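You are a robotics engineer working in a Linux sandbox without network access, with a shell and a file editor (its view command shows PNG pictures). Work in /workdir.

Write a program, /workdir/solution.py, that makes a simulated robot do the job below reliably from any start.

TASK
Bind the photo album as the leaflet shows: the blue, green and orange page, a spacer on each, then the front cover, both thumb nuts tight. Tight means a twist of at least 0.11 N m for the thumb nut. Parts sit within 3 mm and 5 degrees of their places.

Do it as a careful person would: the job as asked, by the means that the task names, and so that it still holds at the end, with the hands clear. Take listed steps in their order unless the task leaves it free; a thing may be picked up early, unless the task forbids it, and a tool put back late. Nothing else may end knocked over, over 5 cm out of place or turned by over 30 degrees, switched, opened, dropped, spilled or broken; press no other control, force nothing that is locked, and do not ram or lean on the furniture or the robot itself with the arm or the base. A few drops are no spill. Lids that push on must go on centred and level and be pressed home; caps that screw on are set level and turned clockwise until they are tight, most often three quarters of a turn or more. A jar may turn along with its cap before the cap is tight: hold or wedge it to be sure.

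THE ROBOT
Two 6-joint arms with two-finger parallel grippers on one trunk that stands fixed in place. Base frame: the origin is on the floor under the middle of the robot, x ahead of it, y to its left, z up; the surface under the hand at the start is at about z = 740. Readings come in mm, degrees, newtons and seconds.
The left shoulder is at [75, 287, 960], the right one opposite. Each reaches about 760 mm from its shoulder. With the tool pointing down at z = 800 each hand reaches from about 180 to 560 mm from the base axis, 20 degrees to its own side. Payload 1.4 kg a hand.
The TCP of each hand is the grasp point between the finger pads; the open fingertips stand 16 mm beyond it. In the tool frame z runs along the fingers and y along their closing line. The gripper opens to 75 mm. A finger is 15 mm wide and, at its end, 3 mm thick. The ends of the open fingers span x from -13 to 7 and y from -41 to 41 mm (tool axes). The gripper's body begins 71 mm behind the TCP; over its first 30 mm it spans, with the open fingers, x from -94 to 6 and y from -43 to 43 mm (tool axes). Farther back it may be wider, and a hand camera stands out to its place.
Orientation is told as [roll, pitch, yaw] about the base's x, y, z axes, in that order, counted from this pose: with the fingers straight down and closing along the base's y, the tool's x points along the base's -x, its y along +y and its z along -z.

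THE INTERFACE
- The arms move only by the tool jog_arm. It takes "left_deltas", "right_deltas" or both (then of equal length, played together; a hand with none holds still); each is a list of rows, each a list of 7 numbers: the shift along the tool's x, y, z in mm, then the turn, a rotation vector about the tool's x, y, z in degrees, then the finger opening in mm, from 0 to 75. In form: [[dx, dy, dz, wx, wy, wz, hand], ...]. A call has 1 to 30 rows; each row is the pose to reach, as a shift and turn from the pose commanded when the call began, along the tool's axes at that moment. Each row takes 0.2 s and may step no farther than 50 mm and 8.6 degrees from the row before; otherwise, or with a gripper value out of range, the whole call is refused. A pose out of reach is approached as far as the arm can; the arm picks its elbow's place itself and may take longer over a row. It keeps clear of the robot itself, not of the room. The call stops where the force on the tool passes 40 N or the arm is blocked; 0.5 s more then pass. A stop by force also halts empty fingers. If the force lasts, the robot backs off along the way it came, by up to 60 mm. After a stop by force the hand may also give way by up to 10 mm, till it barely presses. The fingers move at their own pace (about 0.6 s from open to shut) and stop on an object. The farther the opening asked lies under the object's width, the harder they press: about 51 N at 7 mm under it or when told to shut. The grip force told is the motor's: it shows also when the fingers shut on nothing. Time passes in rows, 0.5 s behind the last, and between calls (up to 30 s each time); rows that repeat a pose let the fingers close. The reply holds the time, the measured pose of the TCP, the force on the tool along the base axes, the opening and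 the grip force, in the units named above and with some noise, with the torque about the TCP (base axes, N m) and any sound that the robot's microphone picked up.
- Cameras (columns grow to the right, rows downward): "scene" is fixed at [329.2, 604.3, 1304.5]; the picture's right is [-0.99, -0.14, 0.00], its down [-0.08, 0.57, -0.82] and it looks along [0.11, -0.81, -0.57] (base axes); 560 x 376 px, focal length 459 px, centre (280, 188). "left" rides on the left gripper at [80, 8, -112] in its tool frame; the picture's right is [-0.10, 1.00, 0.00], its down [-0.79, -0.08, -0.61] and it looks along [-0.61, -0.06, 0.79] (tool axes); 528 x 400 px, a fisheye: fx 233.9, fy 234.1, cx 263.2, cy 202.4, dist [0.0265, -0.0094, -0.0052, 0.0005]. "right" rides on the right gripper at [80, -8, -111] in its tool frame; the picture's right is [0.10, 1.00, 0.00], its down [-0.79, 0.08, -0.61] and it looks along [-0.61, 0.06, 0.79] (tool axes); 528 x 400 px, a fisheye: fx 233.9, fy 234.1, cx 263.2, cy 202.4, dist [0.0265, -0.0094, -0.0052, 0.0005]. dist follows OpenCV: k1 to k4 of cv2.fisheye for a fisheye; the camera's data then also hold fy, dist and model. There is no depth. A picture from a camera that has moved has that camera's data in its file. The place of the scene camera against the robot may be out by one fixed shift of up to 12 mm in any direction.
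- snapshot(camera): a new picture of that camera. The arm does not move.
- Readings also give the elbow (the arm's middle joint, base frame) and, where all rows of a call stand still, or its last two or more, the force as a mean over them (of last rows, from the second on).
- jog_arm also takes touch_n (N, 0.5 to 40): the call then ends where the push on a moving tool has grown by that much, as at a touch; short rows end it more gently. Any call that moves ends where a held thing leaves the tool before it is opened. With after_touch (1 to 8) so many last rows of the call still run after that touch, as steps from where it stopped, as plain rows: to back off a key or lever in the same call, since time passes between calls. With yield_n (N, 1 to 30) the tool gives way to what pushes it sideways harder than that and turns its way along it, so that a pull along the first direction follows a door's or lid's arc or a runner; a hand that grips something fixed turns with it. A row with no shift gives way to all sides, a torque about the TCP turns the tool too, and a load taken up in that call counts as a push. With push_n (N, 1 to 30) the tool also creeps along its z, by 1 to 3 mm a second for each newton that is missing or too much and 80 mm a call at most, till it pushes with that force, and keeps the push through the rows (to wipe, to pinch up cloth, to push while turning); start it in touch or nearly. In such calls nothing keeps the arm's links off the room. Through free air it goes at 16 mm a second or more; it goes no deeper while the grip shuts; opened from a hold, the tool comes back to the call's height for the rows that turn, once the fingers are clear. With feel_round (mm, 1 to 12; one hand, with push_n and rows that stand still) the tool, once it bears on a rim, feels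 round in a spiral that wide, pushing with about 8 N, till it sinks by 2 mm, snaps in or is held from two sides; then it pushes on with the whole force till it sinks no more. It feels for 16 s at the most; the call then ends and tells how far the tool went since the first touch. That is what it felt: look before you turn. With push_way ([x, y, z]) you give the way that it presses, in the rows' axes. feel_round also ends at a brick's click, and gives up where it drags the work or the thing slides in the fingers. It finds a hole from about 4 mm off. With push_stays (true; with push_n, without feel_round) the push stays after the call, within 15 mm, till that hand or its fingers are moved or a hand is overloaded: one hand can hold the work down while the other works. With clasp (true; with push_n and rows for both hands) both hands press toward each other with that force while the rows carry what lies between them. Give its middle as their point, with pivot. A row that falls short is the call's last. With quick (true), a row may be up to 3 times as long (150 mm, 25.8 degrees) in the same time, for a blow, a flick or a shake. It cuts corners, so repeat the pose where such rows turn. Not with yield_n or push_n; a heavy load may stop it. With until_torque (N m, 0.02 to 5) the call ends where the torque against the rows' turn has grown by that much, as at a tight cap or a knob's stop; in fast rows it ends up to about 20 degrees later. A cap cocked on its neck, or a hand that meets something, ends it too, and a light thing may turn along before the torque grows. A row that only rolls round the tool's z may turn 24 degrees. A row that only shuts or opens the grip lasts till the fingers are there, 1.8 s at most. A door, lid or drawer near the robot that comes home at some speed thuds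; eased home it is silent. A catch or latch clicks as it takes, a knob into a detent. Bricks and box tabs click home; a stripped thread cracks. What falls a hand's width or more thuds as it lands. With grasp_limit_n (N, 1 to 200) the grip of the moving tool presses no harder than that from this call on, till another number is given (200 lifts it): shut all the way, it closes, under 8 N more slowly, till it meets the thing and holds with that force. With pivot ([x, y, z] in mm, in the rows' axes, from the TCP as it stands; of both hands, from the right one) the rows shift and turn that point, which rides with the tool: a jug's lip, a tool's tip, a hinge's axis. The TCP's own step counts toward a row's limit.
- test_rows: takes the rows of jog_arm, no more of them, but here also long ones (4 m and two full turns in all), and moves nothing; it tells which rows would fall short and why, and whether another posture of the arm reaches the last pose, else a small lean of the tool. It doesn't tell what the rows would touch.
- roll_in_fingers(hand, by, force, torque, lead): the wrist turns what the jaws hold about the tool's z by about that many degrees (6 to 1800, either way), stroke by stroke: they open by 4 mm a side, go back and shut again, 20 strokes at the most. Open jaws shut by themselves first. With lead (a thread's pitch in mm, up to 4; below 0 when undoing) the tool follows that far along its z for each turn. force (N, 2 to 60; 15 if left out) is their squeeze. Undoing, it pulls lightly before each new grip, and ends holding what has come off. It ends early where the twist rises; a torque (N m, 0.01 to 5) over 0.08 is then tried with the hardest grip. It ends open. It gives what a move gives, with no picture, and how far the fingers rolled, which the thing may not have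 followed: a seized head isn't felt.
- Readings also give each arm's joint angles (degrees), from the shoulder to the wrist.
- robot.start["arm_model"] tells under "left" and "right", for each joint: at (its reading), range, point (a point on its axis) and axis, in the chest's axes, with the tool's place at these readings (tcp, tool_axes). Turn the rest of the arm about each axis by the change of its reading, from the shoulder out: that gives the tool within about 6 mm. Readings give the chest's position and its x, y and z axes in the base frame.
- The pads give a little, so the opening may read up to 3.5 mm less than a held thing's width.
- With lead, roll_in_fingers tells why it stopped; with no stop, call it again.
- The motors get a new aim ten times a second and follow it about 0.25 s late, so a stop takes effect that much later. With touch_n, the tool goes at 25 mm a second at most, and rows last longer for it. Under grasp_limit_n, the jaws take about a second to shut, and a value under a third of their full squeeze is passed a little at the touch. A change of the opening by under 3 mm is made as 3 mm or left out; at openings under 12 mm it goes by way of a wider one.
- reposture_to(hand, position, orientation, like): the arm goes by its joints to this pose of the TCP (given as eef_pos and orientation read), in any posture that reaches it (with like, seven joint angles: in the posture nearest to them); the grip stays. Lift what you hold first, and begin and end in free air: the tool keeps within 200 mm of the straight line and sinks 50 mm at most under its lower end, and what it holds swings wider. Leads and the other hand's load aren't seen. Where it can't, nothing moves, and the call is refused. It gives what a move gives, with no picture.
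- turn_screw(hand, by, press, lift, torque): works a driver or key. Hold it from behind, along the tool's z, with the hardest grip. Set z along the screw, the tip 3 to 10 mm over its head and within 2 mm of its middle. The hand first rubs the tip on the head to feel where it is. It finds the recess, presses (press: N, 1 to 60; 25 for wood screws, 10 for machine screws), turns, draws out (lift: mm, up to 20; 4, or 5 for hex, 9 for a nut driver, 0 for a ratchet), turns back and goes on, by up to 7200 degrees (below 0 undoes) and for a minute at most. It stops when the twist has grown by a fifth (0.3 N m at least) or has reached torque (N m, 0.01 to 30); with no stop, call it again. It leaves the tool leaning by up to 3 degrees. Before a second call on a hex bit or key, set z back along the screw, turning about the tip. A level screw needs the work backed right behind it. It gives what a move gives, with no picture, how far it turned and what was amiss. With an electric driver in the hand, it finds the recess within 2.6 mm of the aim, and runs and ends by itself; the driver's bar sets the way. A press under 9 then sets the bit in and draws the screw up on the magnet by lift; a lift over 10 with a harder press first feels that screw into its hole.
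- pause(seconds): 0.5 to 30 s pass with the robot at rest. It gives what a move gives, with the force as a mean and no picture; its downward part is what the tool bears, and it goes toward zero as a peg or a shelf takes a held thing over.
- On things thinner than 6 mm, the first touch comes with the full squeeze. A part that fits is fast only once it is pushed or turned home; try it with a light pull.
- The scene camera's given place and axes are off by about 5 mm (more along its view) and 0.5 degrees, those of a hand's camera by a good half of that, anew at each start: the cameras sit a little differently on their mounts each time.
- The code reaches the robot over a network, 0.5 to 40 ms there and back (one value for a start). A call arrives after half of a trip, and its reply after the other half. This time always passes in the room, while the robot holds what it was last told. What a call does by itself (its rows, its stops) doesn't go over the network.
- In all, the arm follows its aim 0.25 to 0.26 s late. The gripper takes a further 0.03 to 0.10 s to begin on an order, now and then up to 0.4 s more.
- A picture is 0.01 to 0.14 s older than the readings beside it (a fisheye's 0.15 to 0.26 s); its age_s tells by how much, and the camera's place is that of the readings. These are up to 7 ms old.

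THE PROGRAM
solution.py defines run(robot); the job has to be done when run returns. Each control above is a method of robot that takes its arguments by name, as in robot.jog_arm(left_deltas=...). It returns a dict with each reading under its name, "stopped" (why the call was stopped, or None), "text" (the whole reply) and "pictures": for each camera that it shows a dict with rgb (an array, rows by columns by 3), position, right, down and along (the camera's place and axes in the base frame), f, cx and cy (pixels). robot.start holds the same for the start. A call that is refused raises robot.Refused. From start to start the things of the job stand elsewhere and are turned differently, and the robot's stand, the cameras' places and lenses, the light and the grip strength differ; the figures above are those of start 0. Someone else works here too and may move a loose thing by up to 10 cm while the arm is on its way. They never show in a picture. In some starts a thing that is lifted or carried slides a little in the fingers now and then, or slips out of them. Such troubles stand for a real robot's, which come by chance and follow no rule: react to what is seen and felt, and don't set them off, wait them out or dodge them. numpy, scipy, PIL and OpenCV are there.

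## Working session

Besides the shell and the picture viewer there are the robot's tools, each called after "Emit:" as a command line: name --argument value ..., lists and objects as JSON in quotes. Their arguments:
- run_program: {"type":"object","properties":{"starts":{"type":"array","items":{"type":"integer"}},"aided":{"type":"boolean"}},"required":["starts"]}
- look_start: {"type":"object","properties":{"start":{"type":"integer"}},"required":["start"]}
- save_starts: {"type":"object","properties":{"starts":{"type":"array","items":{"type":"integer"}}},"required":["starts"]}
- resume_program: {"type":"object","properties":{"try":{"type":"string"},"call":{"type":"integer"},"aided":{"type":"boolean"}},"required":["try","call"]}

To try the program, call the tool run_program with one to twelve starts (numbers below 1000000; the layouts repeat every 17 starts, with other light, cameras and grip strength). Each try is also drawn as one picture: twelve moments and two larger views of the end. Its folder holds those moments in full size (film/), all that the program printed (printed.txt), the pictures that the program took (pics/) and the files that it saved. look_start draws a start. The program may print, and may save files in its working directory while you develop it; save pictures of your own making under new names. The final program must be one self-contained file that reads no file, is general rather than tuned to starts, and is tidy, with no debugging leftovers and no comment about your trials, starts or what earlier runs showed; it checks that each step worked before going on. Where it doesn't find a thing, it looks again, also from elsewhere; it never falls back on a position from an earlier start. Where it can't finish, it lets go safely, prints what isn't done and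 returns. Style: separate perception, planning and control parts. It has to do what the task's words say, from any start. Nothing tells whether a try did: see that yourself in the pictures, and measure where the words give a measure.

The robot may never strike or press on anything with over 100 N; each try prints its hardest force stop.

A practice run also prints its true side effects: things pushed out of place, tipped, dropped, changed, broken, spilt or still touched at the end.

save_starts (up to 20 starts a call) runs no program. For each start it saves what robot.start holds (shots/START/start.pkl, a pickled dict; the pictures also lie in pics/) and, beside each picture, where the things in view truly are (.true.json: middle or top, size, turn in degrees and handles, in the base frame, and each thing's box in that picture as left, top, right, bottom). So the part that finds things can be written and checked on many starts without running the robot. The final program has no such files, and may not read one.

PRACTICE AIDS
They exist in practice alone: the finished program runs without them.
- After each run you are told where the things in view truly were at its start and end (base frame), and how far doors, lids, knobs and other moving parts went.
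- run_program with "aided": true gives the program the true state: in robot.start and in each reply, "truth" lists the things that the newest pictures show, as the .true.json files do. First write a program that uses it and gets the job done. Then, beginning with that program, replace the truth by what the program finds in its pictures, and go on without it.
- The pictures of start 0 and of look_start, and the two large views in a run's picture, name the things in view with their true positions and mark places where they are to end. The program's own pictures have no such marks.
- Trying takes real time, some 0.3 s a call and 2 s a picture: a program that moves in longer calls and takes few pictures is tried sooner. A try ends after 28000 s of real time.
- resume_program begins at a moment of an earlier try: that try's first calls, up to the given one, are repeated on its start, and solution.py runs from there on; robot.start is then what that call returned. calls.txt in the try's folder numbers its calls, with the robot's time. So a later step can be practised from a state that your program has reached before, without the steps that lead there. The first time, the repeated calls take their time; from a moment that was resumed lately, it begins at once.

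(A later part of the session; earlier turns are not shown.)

```bash
cd /workdir/dev; cat p3_vision.py
```

```text
# ======================================================================
# Perception: pictures, drawing the model, and fitting it to edges
# ======================================================================

class Picture:
    """A camera picture with its lens; `hidden` marks the pixels that tell nothing of the room."""

    def __init__(self, data):
        self.rgb = np.asarray(data['rgb'], np.float32)
        self.focal = np.array([data['f'], data.get('fy', data['f'])])
        self.centre = np.array([data['cx'], data['cy']])
        self.fisheye = data.get('model') == 'fisheye'
        self.dist = np.array(data.get('dist', np.zeros(4)))
        axes = np.c_[data['right'], data['down'], data['along']]
        self.told_pose = pose_of(Rotation.from_matrix(axes).as_matrix(), data['position'])
        self.height, self.width = self.rgb.shape[:2]
        self.hidden = np.zeros((self.height, self.width), np.uint8)
        if self.fisheye:
            rows, columns = np.mgrid[:self.height, :self.width]
            self.hidden[np.hypot(columns - self.centre[0], rows - self.centre[1]) > 1.09 * self.focal[0]] = 1

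    def project(self, points):
        """Pixels of points given in the camera's frame."""
        radius = np.hypot(points[..., 0], points[..., 1]) + 1e-9
        angle = np.arctan2(radius, points[..., 2])
        if self.fisheye:
            square = np.minimum(angle, 1.4) ** 2
            spread = angle * (1 + square * np.polyval(self.dist[::-1], square))
        else:
            spread = np.tan(np.minimum(angle, 1.4))
        return points[..., :2] * (spread / radius)[..., None] * self.focal + self.centre

    def shows(self, pixels):
        column, row = np.round(pixels[..., 0]).astype(int), np.round(pixels[..., 1]).astype(int)
        inside = (column > 0) & (row > 0) & (column < self.width - 1) & (row < self.height - 1)
        return inside & (self.hidden[row.clip(0, self.height - 1), column.clip(0, self.width - 1)] == 0)


def sample(image, pixels):
    pixels = pixels.astype(np.float32)
    return cv2.remap(image, pixels[..., 0], pixels[..., 1], cv2.INTER_LINEAR, borderMode=cv2.BORDER_REPLICATE)


def distance_to(area):
    return cv2.distanceTransform(np.uint8(~area), cv2.DIST_L2, 3)


def without_glare(rgb, where):
    """Gives brass that mirrors a lamp, and so looks white, its colour back."""
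    glare = where * np.clip((rgb.min(2) - 130) / 70, 0, 1)
    return np.float32(rgb * (1 - glare[..., None] * (0, 0.15, 0.6)))


def hues(rgb):
    """Red against blue and green against both, which a shadow does not change much."""
    red, green, blue = np.moveaxis(cv2.GaussianBlur(rgb, (0, 0), 0.8), 2, 0)
    return np.dstack([red - blue, 1.3 * green - 0.65 * (red + blue)]) / (red + green + blue + 30)[..., None]


def brightness(rgb):
    return np.log(cv2.GaussianBlur(rgb.sum(2), (0, 0), 0.8) + 30)


def cosine(seen, drawn, noise):
    return np.mean(seen * drawn) / np.sqrt((np.mean(seen ** 2) + noise ** 2) * (np.mean(drawn ** 2) + noise ** 2))


def strangeness(picture, drawing):
    """Per pixel, how far (0 to 1) a picture is from a drawing, with much room for shadows and sheen."""
    seen, drawn = (np.dstack([hues(rgb), brightness(rgb)]) for rgb in (picture.rgb, drawing.rgb))
    seen -= np.median((seen - drawn)[(picture.hidden == 0) & drawing.area_of('board')], axis=0)
    distances = []
    for shift in product((-2, 0, 2), repeat=2):
        wanted = np.roll(drawn, shift, (0, 1))
        odd = seen - wanted
        in_hue = np.linalg.norm(odd[..., :2], axis=2) / (0.05 + 0.25 * np.linalg.norm(wanted[..., :2], axis=2))
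        distances.append(np.hypot(in_hue, odd[..., 2] / np.where(odd[..., 2] > 0, 0.55, 1.1)))
    return 1 - np.exp(-0.5 * np.min(distances, axis=0) ** 2)


class Drawing:
    """What the camera should see of the parts at the given poses."""
    SCALE = 3

    def __init__(self, picture, camera, poses, ground=TABLE):
        self.first_paint, self.heights, colours, faces = {}, [TABLE_Z], [ground], []
        for name, pose in poses.items():
            shape = SHAPES[kind_of(name)]
            self.first_paint[name] = len(colours)
            pixels = picture.project(apply(inverse(camera) @ pose, np.vstack(shape.faces)))
            pixels = np.round(((pixels + 0.5) * self.SCALE - 0.5) * 16).astype(np.int32)
            outlines = np.split(pixels, np.cumsum([len(f) for f in shape.faces])[:-1])
            faces += [(pose[2, 3] + face[0, 2], len(colours) + paint, outline)
                      for face, paint, outline in zip(shape.faces, shape.paint_of, outlines)]
            colours += shape.colours
            self.heights += [pose[2, 3] + height for height in shape.heights]
        self.ids = np.zeros((picture.height * self.SCALE, picture.width * self.SCALE), np.uint16)
        for _, paint, outline in sorted(faces, key=lambda face: face[:2]):
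            cv2.fillPoly(self.ids, [outline], paint, shift=4)
        self.rgb = cv2.resize(np.array(colours, np.uint8).take(self.ids, 0), (picture.width, picture.height),
                              interpolation=cv2.INTER_AREA).astype(np.float32)

    def area_of(self, name):
        ids = self.ids[1::self.SCALE, 1::self.SCALE]
        return (ids >= self.first_paint[name]) & (ids < self.first_paint[name] + len(SHAPES[kind_of(name)].colours))

    def id_at(self, pixels):
        column, row = np.round((pixels + 0.5) * self.SCALE - 0.5).astype(int).T
        return self.ids[row.clip(0, self.ids.shape[0] - 1), column.clip(0, self.ids.shape[1] - 1)]

    def height_at(self, pixels):
        return np.take(self.heights, self.id_at(pixels))


class Edges:
    """The visible edge samples of the model, each with its likeness to the picture along its normal."""
    FAINTEST = 2.0

    def __init__(self, picture, camera, poses, tracked, reach, blur):
        self.drawing = drawing = Drawing(picture, camera, poses)
        self.rgb = picture.rgb
        for name in tracked:
            if kind_of(name) == 'nut':
                self.rgb = without_glare(self.rgb, distance_to(drawing.area_of(name)) < reach)
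        step = 0.5 if blur < 0.5 else blur * 0.6
        half = 7 if blur < 0.5 else 5
        found = [self.visible(picture, camera, poses[name], name, drawing, half * step, blur) for name in tracked]
        self.names = list(tracked)
        self.owner = np.concatenate([np.full(len(f[0]), k) for k, f in enumerate(found)]).astype(int)
        samples, self.pixels, self.normals, self.share = (np.concatenate(column) for column in zip(*found))
        self.points, self.shiny = samples['point'], samples['shiny']
        count = int(np.ceil(reach / step))
        self.shifts = np.arange(-count, count + 1) * step
        self.likeness = self.belief = np.zeros((len(self.owner), len(self.shifts)))
        self.contrast = np.zeros(len(self.owner))
        if len(self.owner):
            drawn = cv2.GaussianBlur(drawing.rgb, (0, 0), np.hypot(blur, 1.0))
            seen = cv2.GaussianBlur(self.rgb, (0, 0), blur) if blur >= 0.5 else self.rgb
            self.compare(picture, drawn, seen, step, half, count)

    @staticmethod
    def visible(picture, camera, pose, name, drawing, margin, blur):
        """A part's samples that are in plain view, with their pixels, their normals and the share that each
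        counts for. A plain side blurs the edge above it, so a sharp look goes by the foot of that side."""
        samples, to_camera = SHAPES[kind_of(name)].samples, inverse(camera) @ pose
        pixels = picture.project(apply(to_camera, samples['point']))
        tangents = picture.project(apply(to_camera, samples['point'] + 0.1 * samples['tangent'])) - pixels
        normals = tangents[:, ::-1] * (1, -1) / (np.linalg.norm(tangents, axis=1, keepdims=True) + 1e-9)
        paint = samples['paint'] + drawing.first_paint[name]
        outward = np.subtract(*(drawing.id_at(pixels + way * normals) == paint for way in (-0.5, 0.5)), dtype=int)
        keep = (outward != 0) & picture.shows(pixels + margin * normals) & picture.shows(pixels - margin * normals)
        if blur > 1.2:
            keep &= ~samples['fine']
        elif blur < 0.9:
            feet = picture.project(apply(to_camera, samples['point'] - np.outer(samples['wall'], (0, 0, 1))))
            breadth = ((feet - pixels) * normals).sum(1) * outward
            keep &= np.where(samples['wall'] < 0, breadth < -2.0, breadth < 0.7)
        else:
            keep &= samples['wall'] >= 0
        share = np.minimum(1, np.linalg.norm(tangents, axis=1) / 0.1 * samples['length'] / 8)
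        return samples[keep], pixels[keep], normals[keep], share[keep]

    def of(self, *names):
        return np.isin(self.owner, [k for k, name in enumerate(self.names) if name in names])

    def profiles(self, image, offsets):
        line = self.pixels[:, None] + offsets[None, :, None] * self.normals[:, None]
        sideways = (self.normals[:, ::-1] * (1, -1))[:, None]
        return sum(sample(image, line + k * sideways) for k in (-0.8, 0, 0.8)) / 3

    def compare(self, picture, drawn, seen, step, half, count):
        """Likeness goes by the profile's form alone; belief by its colours, with much room for shadows."""
        window = np.cos(np.arange(-half, half + 1) / (half + 1) * np.pi / 2).astype(np.float32)
        window /= window.sum()
        expected = self.profiles(drawn, np.arange(-half, half + 1) * step).transpose(0, 2, 1)
        level = expected @ window
        root = np.sqrt(window)
        left, size, form = np.linalg.svd((expected - level[..., None]) * root, full_matrices=False)
        self.contrast = size[:, 0] / np.sqrt(3)
        strip = self.profiles(seen, np.arange(-half - count, half + count + 1) * step)
        strip = np.lib.stride_tricks.sliding_window_view(strip, 2 * half + 1, axis=1)
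        mean = strip @ window
        variance = np.maximum((strip ** 2) @ window - mean ** 2, 0).mean(2)
        amount = np.einsum('nscw,nw->nsc', strip, form[:, 0] * root)
        floor = 2.0 + (np.where(self.shiny, 0.04, 0.15) * self.contrast)[:, None] ** 2
        self.likeness = np.sqrt((amount ** 2).mean(2) / (variance + floor))
        self.likeness *= picture.shows(self.pixels[:, None] + self.shifts[None, :, None] * self.normals[:, None])
        self.likeness[self.contrast < self.FAINTEST] = 0
        wanted = (left[:, :, 0] * size[:, :1] / (level + 15))[:, None]
        odd = amount / (mean + 15) - wanted
        strength = np.abs(wanted).max(2)
        self.belief = np.exp(-0.5 * (odd.mean(2) / np.minimum(0.3, 0.015 + 2.0 * strength)) ** 2
                             - 0.5 * (odd.std(2) / (0.025 + 0.6 * wanted.std(2))) ** 2)
        self.belief[self.shiny] = np.minimum(1, amount[self.shiny].std(2) / (mean[self.shiny].mean(2) + 15) / 0.04)

    def peaks(self):
        """Per sample, the shifts at which the likeness peaks and their worth (zero elsewhere)."""
        before, here, after = self.likeness[:, :-2], self.likeness[:, 1:-1], self.likeness[:, 2:]
        is_peak = (here > before) & (here >= after) & (here > 0.55) & (before != 0) & (after != 0)
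        is_peak &= self.belief[:, 1:-1] > 0.08
        bend = np.where(is_peak, before - 2 * here + after, -1)
        shift = self.shifts[1:-1] + 0.5 * (before - after) / bend * (self.shifts[1] - self.shifts[0])
        return np.where(is_peak, shift, 0), np.where(is_peak, here, 0) ** 4 * self.belief[:, 1:-1]


class Fit:
    """Moves the camera and the parts until their drawn edges lie on those of the picture.

    `spread` gives, for 'camera' and for each part that may move, the six standard deviations
    (mm, degrees) of its starting pose. A `held` part rides along with the camera."""
    FINE = ((4, 0.6), (2.5, 0))
    MEDIUM = ((10, 1.5), (5, 0.8), (2.5, 0), (2.5, 0))
    COARSE = ((26, 3.0), (12, 1.8), (6, 1.0), (3, 0), (2.5, 0))
    WIDE = ((40, 4.0),) + COARSE
    EDGE_NOISE = 1.0

    def __init__(self, picture, camera, poses, spread, levels, tracked=None, held=None):
        self.picture, self.spread, self.held = picture, spread, held
        self.poses = dict(poses, camera=camera)
        self.start = dict(self.poses)
        tracked = list(poses) if tracked is None else tracked
        for reach, blur in levels:
            parts = {name: self.poses[name] for name in poses}
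            self.edges = Edges(picture, self.poses['camera'], parts, tracked, reach, blur)
            self.settle(reach, max(0.6, 0.7 * blur))
        self.camera = self.poses.pop('camera')

    def offsets(self, world):
        pixels = self.picture.project(apply(inverse(self.poses['camera']), world))
        return ((pixels - self.edges.pixels) * self.edges.normals).sum(1)

    def linearise(self):
        """How far each edge sample has moved along its normal, and how that changes with each free pose."""
        world = np.zeros_like(self.edges.points)
        for name in self.edges.names:
            world[self.edges.of(name)] = apply(self.poses[name], self.edges.points[self.edges.of(name)])
        now = self.offsets(world)
        gradient = np.stack([(self.offsets(world + 0.01 * axis) - now) / 0.01 for axis in np.eye(3)], 1)
        blocks = []
        for name in self.spread:
            sense = -1.0 * ~self.edges.of(self.held) if name == 'camera' else self.edges.of(name)
            lever = np.radians(np.cross(world - self.poses[name][:3, 3], gradient))
            blocks.append(np.c_[gradient, lever] * sense[:, None])
        return now, np.hstack(blocks)

    def settle(self, reach, tolerance):
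        shift, worth = self.edges.peaks()
        rows = np.arange(len(shift))
        prior = np.concatenate([np.maximum(spread, 1e-4) for spread in self.spread.values()]) ** -2.0
        for width in np.r_[np.geomspace(max(reach * 0.6, tolerance), tolerance, 6), tolerance]:
            now, jacobian = self.linearise()
            weights = worth / (1 + ((shift - now[:, None]) / width) ** 2) ** 2
            best = weights.argmax(1)
            self.worth = worth[rows, best]
            self.miss = np.where(self.worth > 0, shift[rows, best] - now, 99.0)
            weight = weights[rows, best] * self.edges.share / max(self.EDGE_NOISE, width) ** 2
            away = np.concatenate([difference(self.poses[name], self.start[name]) for name in self.spread])
            self.information = jacobian.T @ (jacobian * weight[:, None]) + np.diag(prior)
            steps = np.linalg.solve(self.information, jacobian.T @ (weight * self.miss) - prior * away)
            before = self.poses['camera']
            for name, step in zip(self.spread, steps.reshape(-1, 6)):
                self.poses[name] = nudged(self.poses[name], step)
            if self.held:
                ride = self.poses['camera'] @ inverse(before)
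                self.poses[self.held], self.start[self.held] = ride @ self.poses[self.held], ride @ self.start[self.held]

    def support(self, *names):
        """How many clear edge samples of these parts are in view, and how well (0 to 1) the picture bears them out."""
        own = self.edges.of(*names) & (self.edges.contrast >= 8.0)
        agreement = np.sqrt(self.worth[own]) * np.exp(-0.5 * (self.miss[own] / 0.9) ** 2)
        return int(own.sum()), agreement @ self.edges.share[own] / max(1, self.edges.share[own].sum())

    def resemblance(self, name):
        """How well (-1 to 1) the hues of picture and drawing agree on a part, and in their pattern round it."""
        area, shown = self.edges.drawing.area_of(name), self.picture.hidden == 0
        if not (area & shown).any():
            return 0.0, 0.0
        seen, drawn = hues(self.edges.rgb), hues(self.edges.drawing.rgb)
        around = shown & (distance_to(area) < 2 + 0.2 * np.sqrt(area.sum()))
        on_part = cosine(seen[area & shown].mean(0), drawn[area & shown].mean(0), 0.03)
        pattern = cosine(seen[around] - seen[around].mean(0), drawn[around] - drawn[around].mean(0), 0.01)
        return on_part, pattern

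    def doubt(self, name):
        """The standard deviations that remain of a free pose."""
        return np.sqrt(np.diag(np.linalg.inv(self.information))).reshape(-1, 6)[list(self.spread).index(name)]


class Plan:
    """A view straight down on a level plane, for seeking parts whose place is not known."""

    def __init__(self, middle, half_size, step):
        self.step, self.z = step, middle[2]
        self.height, self.width = 2 * np.ceil(np.divide(half_size, step)).astype(int) + 1
        self.corner = np.asarray(middle[:2]) + step * np.array([self.height // 2, self.width // 2])

    def project(self, points):
        return (self.corner - points[..., :2])[..., ::-1] / self.step

    def place(self, row, column):
        x, y = self.corner[0] - row * self.step, self.corner[1] - column * self.step
        return np.stack([x, y, np.full(np.shape(x), self.z)], -1)

    def pixels_in(self, picture, camera):
        return picture.project(apply(inverse(camera), self.place(*np.mgrid[:self.height, :self.width])))

    @staticmethod
    def features(rgb):
        level = brightness(rgb)
        return np.dstack([hues(rgb), 0.15 * (level - cv2.GaussianBlur(level, (0, 0), 4))])

    def candidates(self, picture, camera, template_poses, yaws, radius, ground):
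        """The few best (score, x, y, yaw) for a group of parts that is given about the origin."""
        pixels = self.pixels_in(picture, camera)
        known = picture.shows(pixels).astype(np.float32)
        seen = self.features(sample(picture.rgb, pixels)) * known[..., None]
        patch = Plan((0, 0, self.z), radius, self.step)
        scores = []
        for yaw in yaws:
            drawing = Drawing(patch, np.eye(4), {name: flat_pose(0, 0, 0, yaw) @ pose
                                                 for name, pose in template_poses.items()}, ground)
            mask = cv2.dilate(np.float32(sum(drawing.area_of(name) for name in template_poses)), np.ones((7, 7)))
            scores.append(correlation(seen, known, self.features(drawing.rgb), mask))
        scores, best = np.array(scores), []
        for _ in range(4):
            k, row, column = np.unravel_index(scores.argmax(), scores.shape)
            best.append((scores.max(), *self.place(row, column)[:2], yaws[k]))
            alike = np.abs(wrap(np.asarray(yaws) - yaws[k])) < 25
            scores[alike, max(0, row - 5):row + 6, max(0, column - 5):column + 6] = -1
        return best


def correlation(image, known, template, mask):
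    """The normalised correlation of a masked template with the known pixels of an image, at each pixel."""
    def sums(values, kernel):
        return cv2.filter2D(values, -1, kernel, borderType=cv2.BORDER_CONSTANT)

    area = np.maximum(sums(known, mask), 1)
    overlap = image_spread = template_spread = 0
    for seen, wanted in zip(cv2.split(image), cv2.split(template)):
        seen_sum, wanted_sum = sums(seen, mask), sums(known, wanted * mask)
        overlap = overlap + sums(seen, wanted * mask) - seen_sum * wanted_sum / area
        image_spread = image_spread + sums(seen ** 2, mask) - seen_sum ** 2 / area
        template_spread = template_spread + sums(known, wanted ** 2 * mask) - wanted_sum ** 2 / area
    template_spread = np.abs(template_spread) + 1e-4 * mask.sum()
    return overlap * np.sqrt(area / mask.sum() / template_spread / (np.abs(image_spread) + 0.2 * template_spread))


class Gripper:
    """The gripper as its own camera sees it: what it hides, and where the camera sits on it."""
    # Outline of one finger (tool frame, y counted from the pad): the pad's far edge, then the back.
    PAD_EDGE = np.array([(4.6, 0.15, 15.4), (-3.9, 0.15, 15.5), (-9.9, 0.3, 10.1), (-18.9, 0.6, 1.0),
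                         (-34.0, 1.2, -19.0), (-44.3, 1.6, -32.0)])
    BACK_EDGE = np.array([(6.8, 2.6, 15.5), (6.9, 4.5, 5.0), (7.0, 7.5, -12.0), (7.05, 15.4, -31.0),
                          (7.1, 22.4, -48.0)])
    ROOT = np.array([(7.1, 26, -58), (7.1, 26, -66), (-60, 26, -75), (-90, 0, -75)])

    def __init__(self, mount):
        self.told_mount = self.mount = mount

    def mask(self, picture, opening, margin=3):
        to_camera = inverse(self.mount)
        hidden = np.zeros_like(picture.hidden)
        finger = np.vstack([self.PAD_EDGE[::-1], self.BACK_EDGE, self.ROOT]) + (0, opening / 2, 0)
        body = np.array([(7, y, -59) for y in np.linspace(-64, 64, 9)] + [(7, 64, -200), (7, -64, -200)])
        for outline in (finger, finger * (1, -1, 1), body):
            cv2.fillPoly(hidden, [np.round(picture.project(apply(to_camera, outline))).astype(np.int32)], 1)
        picture.hidden |= cv2.dilate(hidden, cv2.getStructuringElement(cv2.MORPH_ELLIPSE, (2 * margin + 1,) * 2))

    def outline(self, opening):
        points, tangents = [], []
        for line, sense in ((self.PAD_EDGE, 1), (self.BACK_EDGE, -1)):
            for side in (1, -1):
                corners = (line + (0, opening / 2, 0)) * (1, side, 1)
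                for a, b in zip(corners, corners[1:]):
                    count = int(np.linalg.norm(b - a) / 2.5)
                    points.append(a + np.outer((np.arange(count) + 0.5) / count, b - a))
                    tangents.append(np.tile((b - a) * sense * side, (count, 1)))
        return np.vstack(points), np.vstack(tangents)

    def calibrate(self, views):
        """Fits the camera's mount to the dark fingers in (picture, opening) views; gives the share that fits."""
        prior = np.array([3, 3, 3, 0.25, 0.25, 0.25]) ** -2.0
        for reach in (12, 8, 5, 3, 2, 2):
            found = [self.rim(picture, opening, reach) for picture, opening in views]
            for _ in range(3):
                def misses(mount):
                    return np.concatenate([((picture.project(apply(inverse(mount), points)) - pixels) * normals).sum(1)
                                           for picture, points, pixels, normals, _ in found])
                miss = misses(self.mount)
                jacobian = np.stack([(misses(nudged(self.mount, 0.01 * e)) - miss) / 0.01 for e in np.eye(6)], 1)
                weight = np.concatenate([f[4] for f in found]) / (1 + (3 * miss / reach) ** 2) ** 2 * 2
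                step = np.linalg.solve(jacobian.T @ (jacobian * weight[:, None]) + np.diag(prior),
                                       -jacobian.T @ (weight * miss) - prior * difference(self.mount, self.told_mount))
                self.mount = nudged(self.mount, step)
        return np.mean((np.abs(miss) < 0.7) & (weight > 0))

    def rim(self, picture, opening, reach):
        points, tangents = self.outline(opening)
        to_camera = inverse(self.mount)
        pixels = picture.project(apply(to_camera, points))
        along = picture.project(apply(to_camera, points + 0.01 * tangents)) - pixels
        normals = along[:, ::-1] * (-1, 1) / np.linalg.norm(along, axis=1, keepdims=True)
        offsets = np.arange(-reach - 1, reach + 1.01, 0.25)
        profile = sample(cv2.GaussianBlur(picture.rgb.max(2), (0, 0), 0.7),
                         pixels[:, None] + offsets[None, :, None] * normals[:, None])
        rise = (profile[:, 8:] - profile[:, :-8]) * (profile[:, :-8] < 110)
        best = rise.argmax(1)
        height = rise[np.arange(len(best)), best]
        weight = ((height > 20) & (best > 0) & (best < rise.shape[1] - 1)) * np.minimum(1, height / 60) ** 2
        return picture, points, pixels + offsets[4:-4][best][:, None] * normals, normals, weight
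```

```bash
cd /workdir/dev; cat p3_world.py p4_kin.py
```

```text
# ======================================================================
# Perception: finding the things and keeping track of them
# ======================================================================

def spread_of(level, height=0.01, tilt=0.01, yaw=0.01):
    return np.array([level, level, height, tilt, tilt, yaw])


CAMERA_NEAR, CAMERA_FAR = spread_of(3, 3, 1, 1), spread_of(15, 15, 4, 4)
LYING, LEANING, TUMBLED = spread_of(4, 0.5, 0.4, 4), spread_of(4, 3, 3, 4), spread_of(10, 12, 10, 8)
STACKED, THREADED = spread_of(0.8, 0.2, 0.2, 0.8), spread_of(0.7, 3, 1.5, 1)
GRIPPED, BETWEEN_BLOCKS = spread_of(1, 1, 2, 2), spread_of(0.8, yaw=0.6)

# For each kind, the least that a picture must offer: edge samples in view, their support for a part
# that is being followed, and their support and the likeness of the colours for a part that is sought.
Proof = namedtuple('Proof', 'count followed sought pattern')
PROOFS = {
    'back': Proof(30, 0.4, 0.55, 0.7), 'front': Proof(70, 0.38, 0.45, 0.75),
    'blue': Proof(70, 0.4, 0.48, 0.73), 'green': Proof(70, 0.4, 0.48, 0.73), 'orange': Proof(70, 0.4, 0.48, 0.73),
    'spacer': Proof(25, 0.35, 0.5, 0.7), 'nut': Proof(10, 0.25, 0.45, 0.55),
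}


def spread_for(name, spread):
    """A nut shows too little for its tilt or turn to be told, and its height only where a post holds it."""
    if kind_of(name) != 'nut':
        return spread
    return spread_of(0.3, 3) if spread is THREADED else spread_of(spread[0])


def confirmed(fit, name, sought=False):
    """Whether the picture bears out a part where the fit has put it."""
    proof = PROOFS[kind_of(name)]
    (count, support), (hue, pattern) = fit.support(name), fit.resemblance(name)
    if count < proof.count or hue < 0.4:
        return False
    return support >= proof.sought and pattern >= proof.pattern if sought else support >= proof.followed


class Relief:
    """How high the known things stand, anywhere on the table."""

    def __init__(self, poses):
        self.board = poses['board']
        self.plan = Plan(self.board[:3, 3], (300, 460), 2.0)
        self.drawing = Drawing(self.plan, np.eye(4), poses)

    def under(self, points):
        return self.drawing.height_at(self.plan.project(points))

    def rest(self, kind, pose):
        """The pose in which a part would come to lie if it were lowered from about this pose."""
        flat, points = flat_pose(*pose[:2, 3], 0, yaw_of(pose)), footprint(kind, -1.5)
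        for hole in HOLES.get(kind, ()):
            points = points[np.linalg.norm(points - hole, axis=1) > 5]
        plane = linprog((0, 0, 1), -(points + (0, 0, 1)), -self.under(apply(flat, points)), bounds=[(-1, 1), (-1, 1), (0, None)])
        slope_x, slope_y, z = plane.x
        return flat @ pose_of(turn(np.degrees(np.arctan([slope_y, -slope_x, 0]))), (0, 0, z))


def find_board(picture, camera, layout):
    """The pose of the board, on which things lie as in `layout`, if the camera is where it is thought to be."""
    plan = Plan((430, 0, MAT_Z + 4), (330, 620), 5)
    for _, x, y, yaw in plan.candidates(picture, camera, layout, np.arange(-32, 33, 4), (300, 360), TABLE):
        board = flat_pose(x, y, MAT_Z, yaw)
        poses = {name: board @ pose for name, pose in layout.items()}
        fit = Fit(picture, camera, poses, {'camera': CAMERA_FAR}, Fit.WIDE)
        count, support = fit.support(*layout)
        if count > 400 and support > 0.45:
            return camera @ inverse(fit.camera) @ board
    return None


class Search:
    """Seeks one part in a picture, in what the other things leave unexplained."""
    Match = namedtuple('Match', 'score pose')
    ZONE = (-30, 0, 430, 770)  # middle and size, in the board's frame
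    RANGE = 400.0

    def __init__(self, picture, camera, others, name):
        self.picture, self.camera, self.others, self.name, self.kind = picture, camera, others, name, kind_of(name)
        self.relief = Relief(others)
        drawing, zone = Drawing(picture, camera, others), np.zeros_like(picture.hidden)
        border = np.insert(along_outline(rectangle(*self.ZONE), 20, 0)[0], 2, 0, 1)
        cv2.fillPoly(zone, [np.int32(picture.project(apply(inverse(camera) @ others['board'], border)))], 1)
        self.bare = copy(picture)
        if self.kind == 'nut':
            self.bare.rgb = without_glare(picture.rgb, distance_to(drawing.rgb.min(2) > 140) > 1)
        self.strange = strangeness(self.bare, drawing) * zone
        for twin in others:
            if kind_of(twin) == self.kind:
                self.strange[distance_to(drawing.area_of(twin)) < 2] = 0
        self.bare.rgb = np.float32(MAT + (self.bare.rgb - MAT) * self.strange[..., None] ** 2)

    def planes(self):
        """(frame, half size) of the planes that the part may lie in: level, or aslant over the album."""
        middle, size = self.others['board'] @ flat_pose(*self.ZONE[:2], 0), np.divide(self.ZONE[2:], 2)
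        yield shifted(middle, z=KIT[self.name][2]), size
        yield shifted(middle, z=38), size
        if self.kind != 'nut':
            for slant, pivot in (((22, 0, 0), (0, 64, 52)), ((-22, 0, 0), (0, 64, 52)),
                                 ((0, 20, 0), (0, 0, 45)), ((0, -20, 0), (0, 0, 45))):
                yield self.others.get('back', middle) @ pose_of(turn(slant), pivot), (190, 190)

    def guesses(self):
        """Poses at which what is strange in the picture looks much like the part."""
        step, period, radius = {'nut': (1.5, 10, 16), 'spacer': (2.0, 180, 62)}.get(self.kind, (3.0, 360, 100))
        found = []
        for frame, size in self.planes():
            candidates = Plan((0, 0, THICKNESS[self.kind]), size, step).candidates(
                self.bare, inverse(frame) @ self.camera, {self.name: np.eye(4)}, np.arange(0, period, 10), (radius, radius), MAT)
            found += [(score, frame @ flat_pose(x, y, 0, yaw)) for score, x, y, yaw in candidates]
        return [pose for _, pose in sorted(found, key=lambda guess: -guess[0])[:10]]

    def lowered(self, pose):
        """The pose moved along the line of sight to where the part lies on what is under it."""
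        top = (0, 0, THICKNESS[self.kind])
        sight = apply(pose, top) - self.camera[:3, 3]
        for _ in range(3):
            pose = shifted(pose, *sight * (self.relief.rest(self.kind, pose)[2, 3] - pose[2, 3]) / sight[2])
        return self.relief.rest(self.kind, pose)

    def fitted(self, guess, spread, sought=True):
        """The pose that fits best near a guess, and its score, which is zero unless the picture bears it out."""
        name = self.name
        fit = Fit(self.picture, self.camera, {**self.others, name: guess}, {name: spread_for(name, spread)},
                  Fit.COARSE[1:], [name])
        area = fit.edges.drawing.area_of(name) & (self.picture.hidden == 0)
        strange = self.strange[area].sum() / max(1, area.sum())
        score = fit.support(name)[1] + fit.resemblance(name)[1] + strange
        note_candidate(name, fit, spread, score, strange)  # dev
        near = np.linalg.norm((fit.poses[name] - self.camera)[:3, 3]) < self.RANGE
        return self.Match(score * (near and confirmed(fit, name, sought) and (strange > 0.4 or not sought)), fit.poses[name])

    def on_posts(self, goal, expected):
        """The part's pose if it is threaded on the posts at any height above `goal`, or None."""
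        heights = np.arange(0, POST_TOP - ALBUM[self.name][2] + 2, 4.5)
        matches = [self.fitted(shifted(goal, z=z), THREADED, sought=not expected) for z in heights]
        return self.best(match for match in matches if np.abs(hole_misses(self.kind, match.pose, goal)[:, :2]).max() < 2)

    def anywhere(self, last):
        """The part's pose, or None; one in which it lies on what is under it goes before others."""
        matches = []
        for guess in (last, *self.guesses()):
            rough = max((self.fitted(start, TUMBLED) for start in (self.lowered(guess), guess)), key=lambda match: match.score)
            lying = self.lowered(rough.pose)
            score, pose = self.fitted(lying, LYING if tilt_of(lying) < 0.01 else LEANING)
            matches += [self.Match(score * 1.1, pose)] + [rough] * (self.kind != 'nut')
        return self.best(matches)

    def best(self, matches):
        score, pose = max(matches, key=lambda match: match.score, default=(0, None))
        return pose if score > 0 else None


class Scene:
    """Where the things are. The `unsure` ones have to be sought before a hand goes for them."""

    def __init__(self):
        self.poses = {name: flat_pose(*place) for name, place in KIT.items()}
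        self.unsure, self.stacked = set(KIT) - {'board'}, []
        self.held = self.in_hand = self.as_gripped = None
        self.slid = False

    def layout(self):
        return {name: inverse(self.poses['board']) @ pose for name, pose in self.poses.items()}

    def place_board(self, pose):
        board = flat_pose(pose[0, 3], pose[1, 3], MAT_Z, yaw_of(pose))
        self.poses = {name: board @ on_board for name, on_board in self.layout().items()}

    def without(self, name):
        return {other: pose for other, pose in self.poses.items() if other != name}

    def goal(self, name):
        back = self.poses['back']
        return flat_pose(back[0, 3], back[1, 3], MAT_Z, yaw_of(back)) @ flat_pose(*ALBUM[name])

    def on_posts(self, name):
        if name not in ALBUM:
            return False
        misses = hole_misses(kind_of(name), self.poses[name], self.goal(name))
        return np.linalg.norm(misses[:, :2], axis=1).max() < 2.8 and misses[:, 2].max() < POST_TOP - ALBUM[name][2] - 1.8

    def height(self, name):
        """How far a part's holes are above their places."""
        return hole_misses(kind_of(name), self.poses[name], self.goal(name))[:, 2].max()

    def in_place(self, name):
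        return self.on_posts(name) and (kind_of(name) == 'nut' or -3.0 < self.height(name) < 1.8)

    def spread_at_rest(self, name):
        """How far a part that is not held may be from its noted pose."""
        return THREADED if self.on_posts(name) else LYING if tilt_of(self.poses[name]) < 0.01 else LEANING

    def put(self, name, pose):
        """Notes a part's pose; one that lies nearly flat on what is under it is taken to do so exactly."""
        self.poses[name] = pose
        if name != self.held:
            underside = apply(pose, footprint(kind_of(name), -3))
            level = Relief(self.without(name)).under(underside).max()
            if np.abs(underside[:, 2] - level).max() < 2.4:
                self.poses[name] = flat_pose(pose[0, 3], pose[1, 3], level, yaw_of(pose))

    def seen_from(self, arm):
        """The held part's pose in the tool's frame. The fingers centre a nut better than a picture tells."""
        pose = inverse(arm.pose) @ self.poses[self.held]
        return shifted(pose, y=-pose[1, 3]) if kind_of(self.held) == 'nut' else pose

    def hold(self, name, arm):
        self.held, self.slid = name, False
        self.in_hand = self.as_gripped = self.seen_from(arm)

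    def note_grip(self, arm):
        seen = self.seen_from(arm)
        slip = difference(seen, self.as_gripped)
        if np.linalg.norm(slip[:3]) > 1.8 or np.linalg.norm(slip[3:]) > 2.5:
            say('SLID', slip)  # dev
            self.as_gripped, self.slid = seen, True
        self.in_hand = self.as_gripped if kind_of(self.held) == 'nut' else seen

    def follow(self, arm):
        """Carries the held part along with the arm's readings."""
        if self.held:
            self.poses[self.held] = arm.pose @ self.in_hand

    def seek(self, picture, camera, name):
        """Looks for a part on the posts, then where it was last seen and everywhere else; tells if it is found."""
        search = Search(picture, camera, self.without(name), name)
        pose = search.on_posts(self.goal(name), self.on_posts(name)) if name in ALBUM else None
        if pose is None:
            pose = search.anywhere(self.poses[name])
        if pose is not None:
            say('found', name, pose[:3, 3], yaw_of(pose), tilt_of(pose), 'moved', difference(pose, self.poses[name]))  # dev
            self.put(name, pose)
            self.unsure.remove(name)
        return pose is not None

    def compare(self, picture, arm, spreads, needed, sought):
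        """Fits the arm's camera and the parts in `spreads` to a picture, more widely if the room or a `needed`
        part does not match at once. Gives the room's support, the fit, and the parts that it does not bear out."""
        room = [name for name in self.poses
                if name != self.held and (name in (*spreads, 'board', 'back') or name not in self.unsure)]
        poses = {name: self.poses[name] for name in room}
        if self.held:
            poses[self.held] = arm.pose @ self.as_gripped
        first, results = Fit.MEDIUM if arm.bias.knows(arm.joints) else Fit.COARSE, []
        for levels, camera_spread, slack in ((first, CAMERA_NEAR, 1), (Fit.WIDE, CAMERA_FAR, 4)):
            free = {'camera': camera_spread, **dict.fromkeys(self.stacked, STACKED)}
            free.update({name: spread_for(name, spread) * (slack if name in needed and spread is not THREADED else 1)
                         for name, spread in spreads.items()})
            fit = Fit(picture, arm.camera, poses, free, levels, held=self.held)
            count, support = fit.support(*room)
            unseen = {name for name in spreads if not confirmed(fit, name, sought)}
            report_look(self, arm, fit, spreads, needed, unseen, count, support)  # dev
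            results.append((support if count > 150 else 0.0, fit, unseen))
            if results[-1][0] > 0.46 and not unseen.intersection(needed):
                break
        return max(results, key=lambda result: result[0] - 0.1 * len(result[2].intersection(needed)))

    def update(self, picture, arm, spreads, needed=(), sought=False):
        """Keeps what a picture bears out of the arm's pose, the held part and the parts in `spreads`;
        gives the names of the parts that it does not bear out."""
        self.poses.update({name: self.goal(name) for name in self.stacked})
        if self.held:
            spreads = {**spreads, self.held: GRIPPED}
        support, fit, unseen = self.compare(picture, arm, spreads, needed, sought)
        if support < 0.38:
            board = find_board(picture, arm.camera, self.layout())
            if board is not None and np.linalg.norm((board - self.poses['board'])[:3, 3]) < 50:
                arm.bias.learn(arm.joints, self.poses['board'] @ inverse(board) @ arm.camera, arm.gripper.mount)
                support, fit, unseen = self.compare(picture, arm, spreads, needed, sought)
        if support < 0.38:
            self.unsure.add('board')
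            raise Trouble('the board is not where it was')
        arm.bias.learn(arm.joints, fit.camera, arm.gripper.mount)
        for name in spreads.keys() - unseen:
            self.put(name, fit.poses[name])
        if self.held and self.held not in unseen:
            self.note_grip(arm)
        self.follow(arm)
        return unseen


# ======================================================================
# Planning: the arm's kinematics
# ======================================================================

class Chain:
    """The six moving joints of an arm."""

    def __init__(self, model, chest):
        self.used = [k for k, axis in enumerate(model['axis']) if np.any(axis)]
        self.zero = np.array(model['at'])[self.used]
        self.low, self.high = np.array(model['range'])[self.used].T
        self.points = apply(chest, np.array(model['point'])[self.used])
        axes = np.array(model['axis'])[self.used] @ chest[:3, :3].T
        self.axes = axes / np.linalg.norm(axes, axis=1, keepdims=True)
        self.tool = chest @ pose_of(Rotation.from_matrix(np.array(model['tool_axes']).T).as_matrix(), model['tcp'])

    def unfold(self, joints):
        """The tool's pose and its Jacobian (mm and degrees per degree)."""
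        turns = Rotation.from_rotvec(self.axes * (joints - self.zero)[:, None], degrees=True).as_matrix()
        carried, points, axes = np.eye(4), [], []
        for point, axis, rotation in zip(self.points, self.axes, turns):
            points.append(apply(carried, point))
            axes.append(carried[:3, :3] @ axis)
            carried = carried @ pose_of(rotation, point - rotation @ point)
        tool = carried @ self.tool
        return tool, np.vstack([np.radians(np.cross(axes, tool[:3, 3] - points)).T, np.transpose(axes)])

    def forward(self, joints):
        return self.unfold(joints)[0]

    def solve(self, target, joints):
        """The joint angles for a pose, sought from `joints` on; None where it is out of reach."""
        weight = np.array([1, 1, 1, 3, 3, 3.0])
        for _ in range(40):
            tool, jacobian = self.unfold(joints)
            error = difference(target, tool) * weight
            if np.abs(error).max() < 0.005:
                return joints
            jacobian = jacobian * weight[:, None]
            step = np.linalg.solve(jacobian.T @ jacobian + 1e-3 * np.eye(6), jacobian.T @ error)
            joints = joints + step * min(1.0, 20 / np.abs(step).max())
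        return None


class Bias:
    """What lies between the joints' readings and the tool's true pose, learnt from the hand's camera:
    an offset of each joint, a shift of the whole arm, and the rest that the last picture left."""
    PRIOR = np.array([2, 2, 2, 2, 2, 4, 14, 14, 3.0]) ** -2.0
    NOISE = np.array([1.5, 1.5, 1.5, 0.3, 0.3, 0.3])

    def __init__(self, chain):
        self.chain, self.views = chain, []
        self.offsets, self.shift, self.rest = np.zeros(6), np.zeros(3), np.zeros(6)

    def true_pose(self, joints):
        return nudged(shifted(self.chain.forward(joints + self.offsets), *self.shift), self.rest)

    def joints_for(self, pose, near):
        joints = self.chain.solve(shifted(nudged(pose, -self.rest), *-self.shift), near + self.offsets)
        return None if joints is None else joints - self.offsets

    def knows(self, joints):
        """Whether the last picture was taken near this posture."""
        return bool(self.views) and np.abs(self.views[-1][0] - joints).max() < 12

    def learn(self, joints, camera, mount):
        self.views = [view for view in self.views if np.abs(view[0] - joints).max() > 6] + [(joints, camera)]
        for _ in range(2):
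            information, pull = np.diag(self.PRIOR), -self.PRIOR * np.r_[self.offsets, self.shift]
            for angles, seen in self.views:
                tool, jacobian = self.chain.unfold(angles + self.offsets)
                jacobian = np.c_[jacobian, np.eye(6, 3)] / self.NOISE[:, None]
                information += jacobian.T @ jacobian
                pull += jacobian.T @ (difference(seen @ inverse(mount), shifted(tool, *self.shift)) / self.NOISE)
            step = np.linalg.solve(information, pull)
            self.offsets, self.shift = self.offsets + step[:6], self.shift + step[6:]
        self.rest = np.zeros(6)
        self.rest = difference(camera @ inverse(mount), self.true_pose(joints))

    def strain(self, pose):
        """How awkward a pose is for the arm; infinite where it is out of reach or nearly so."""
        joints = self.joints_for(pose, self.chain.zero)
        if joints is None:
            return np.inf
        margin = np.minimum(joints - self.chain.low, self.chain.high - joints).min()
        elbow = joints[2]
        if margin < 7 or elbow < 36:
            return np.inf
        near_body = max(0.0, 255 - pose[0, 3])
        return (max(0.0, 75 - elbow) / 20) ** 2 + (max(0.0, 25 - margin) / 12) ** 2 + (near_body / 10) ** 2
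```

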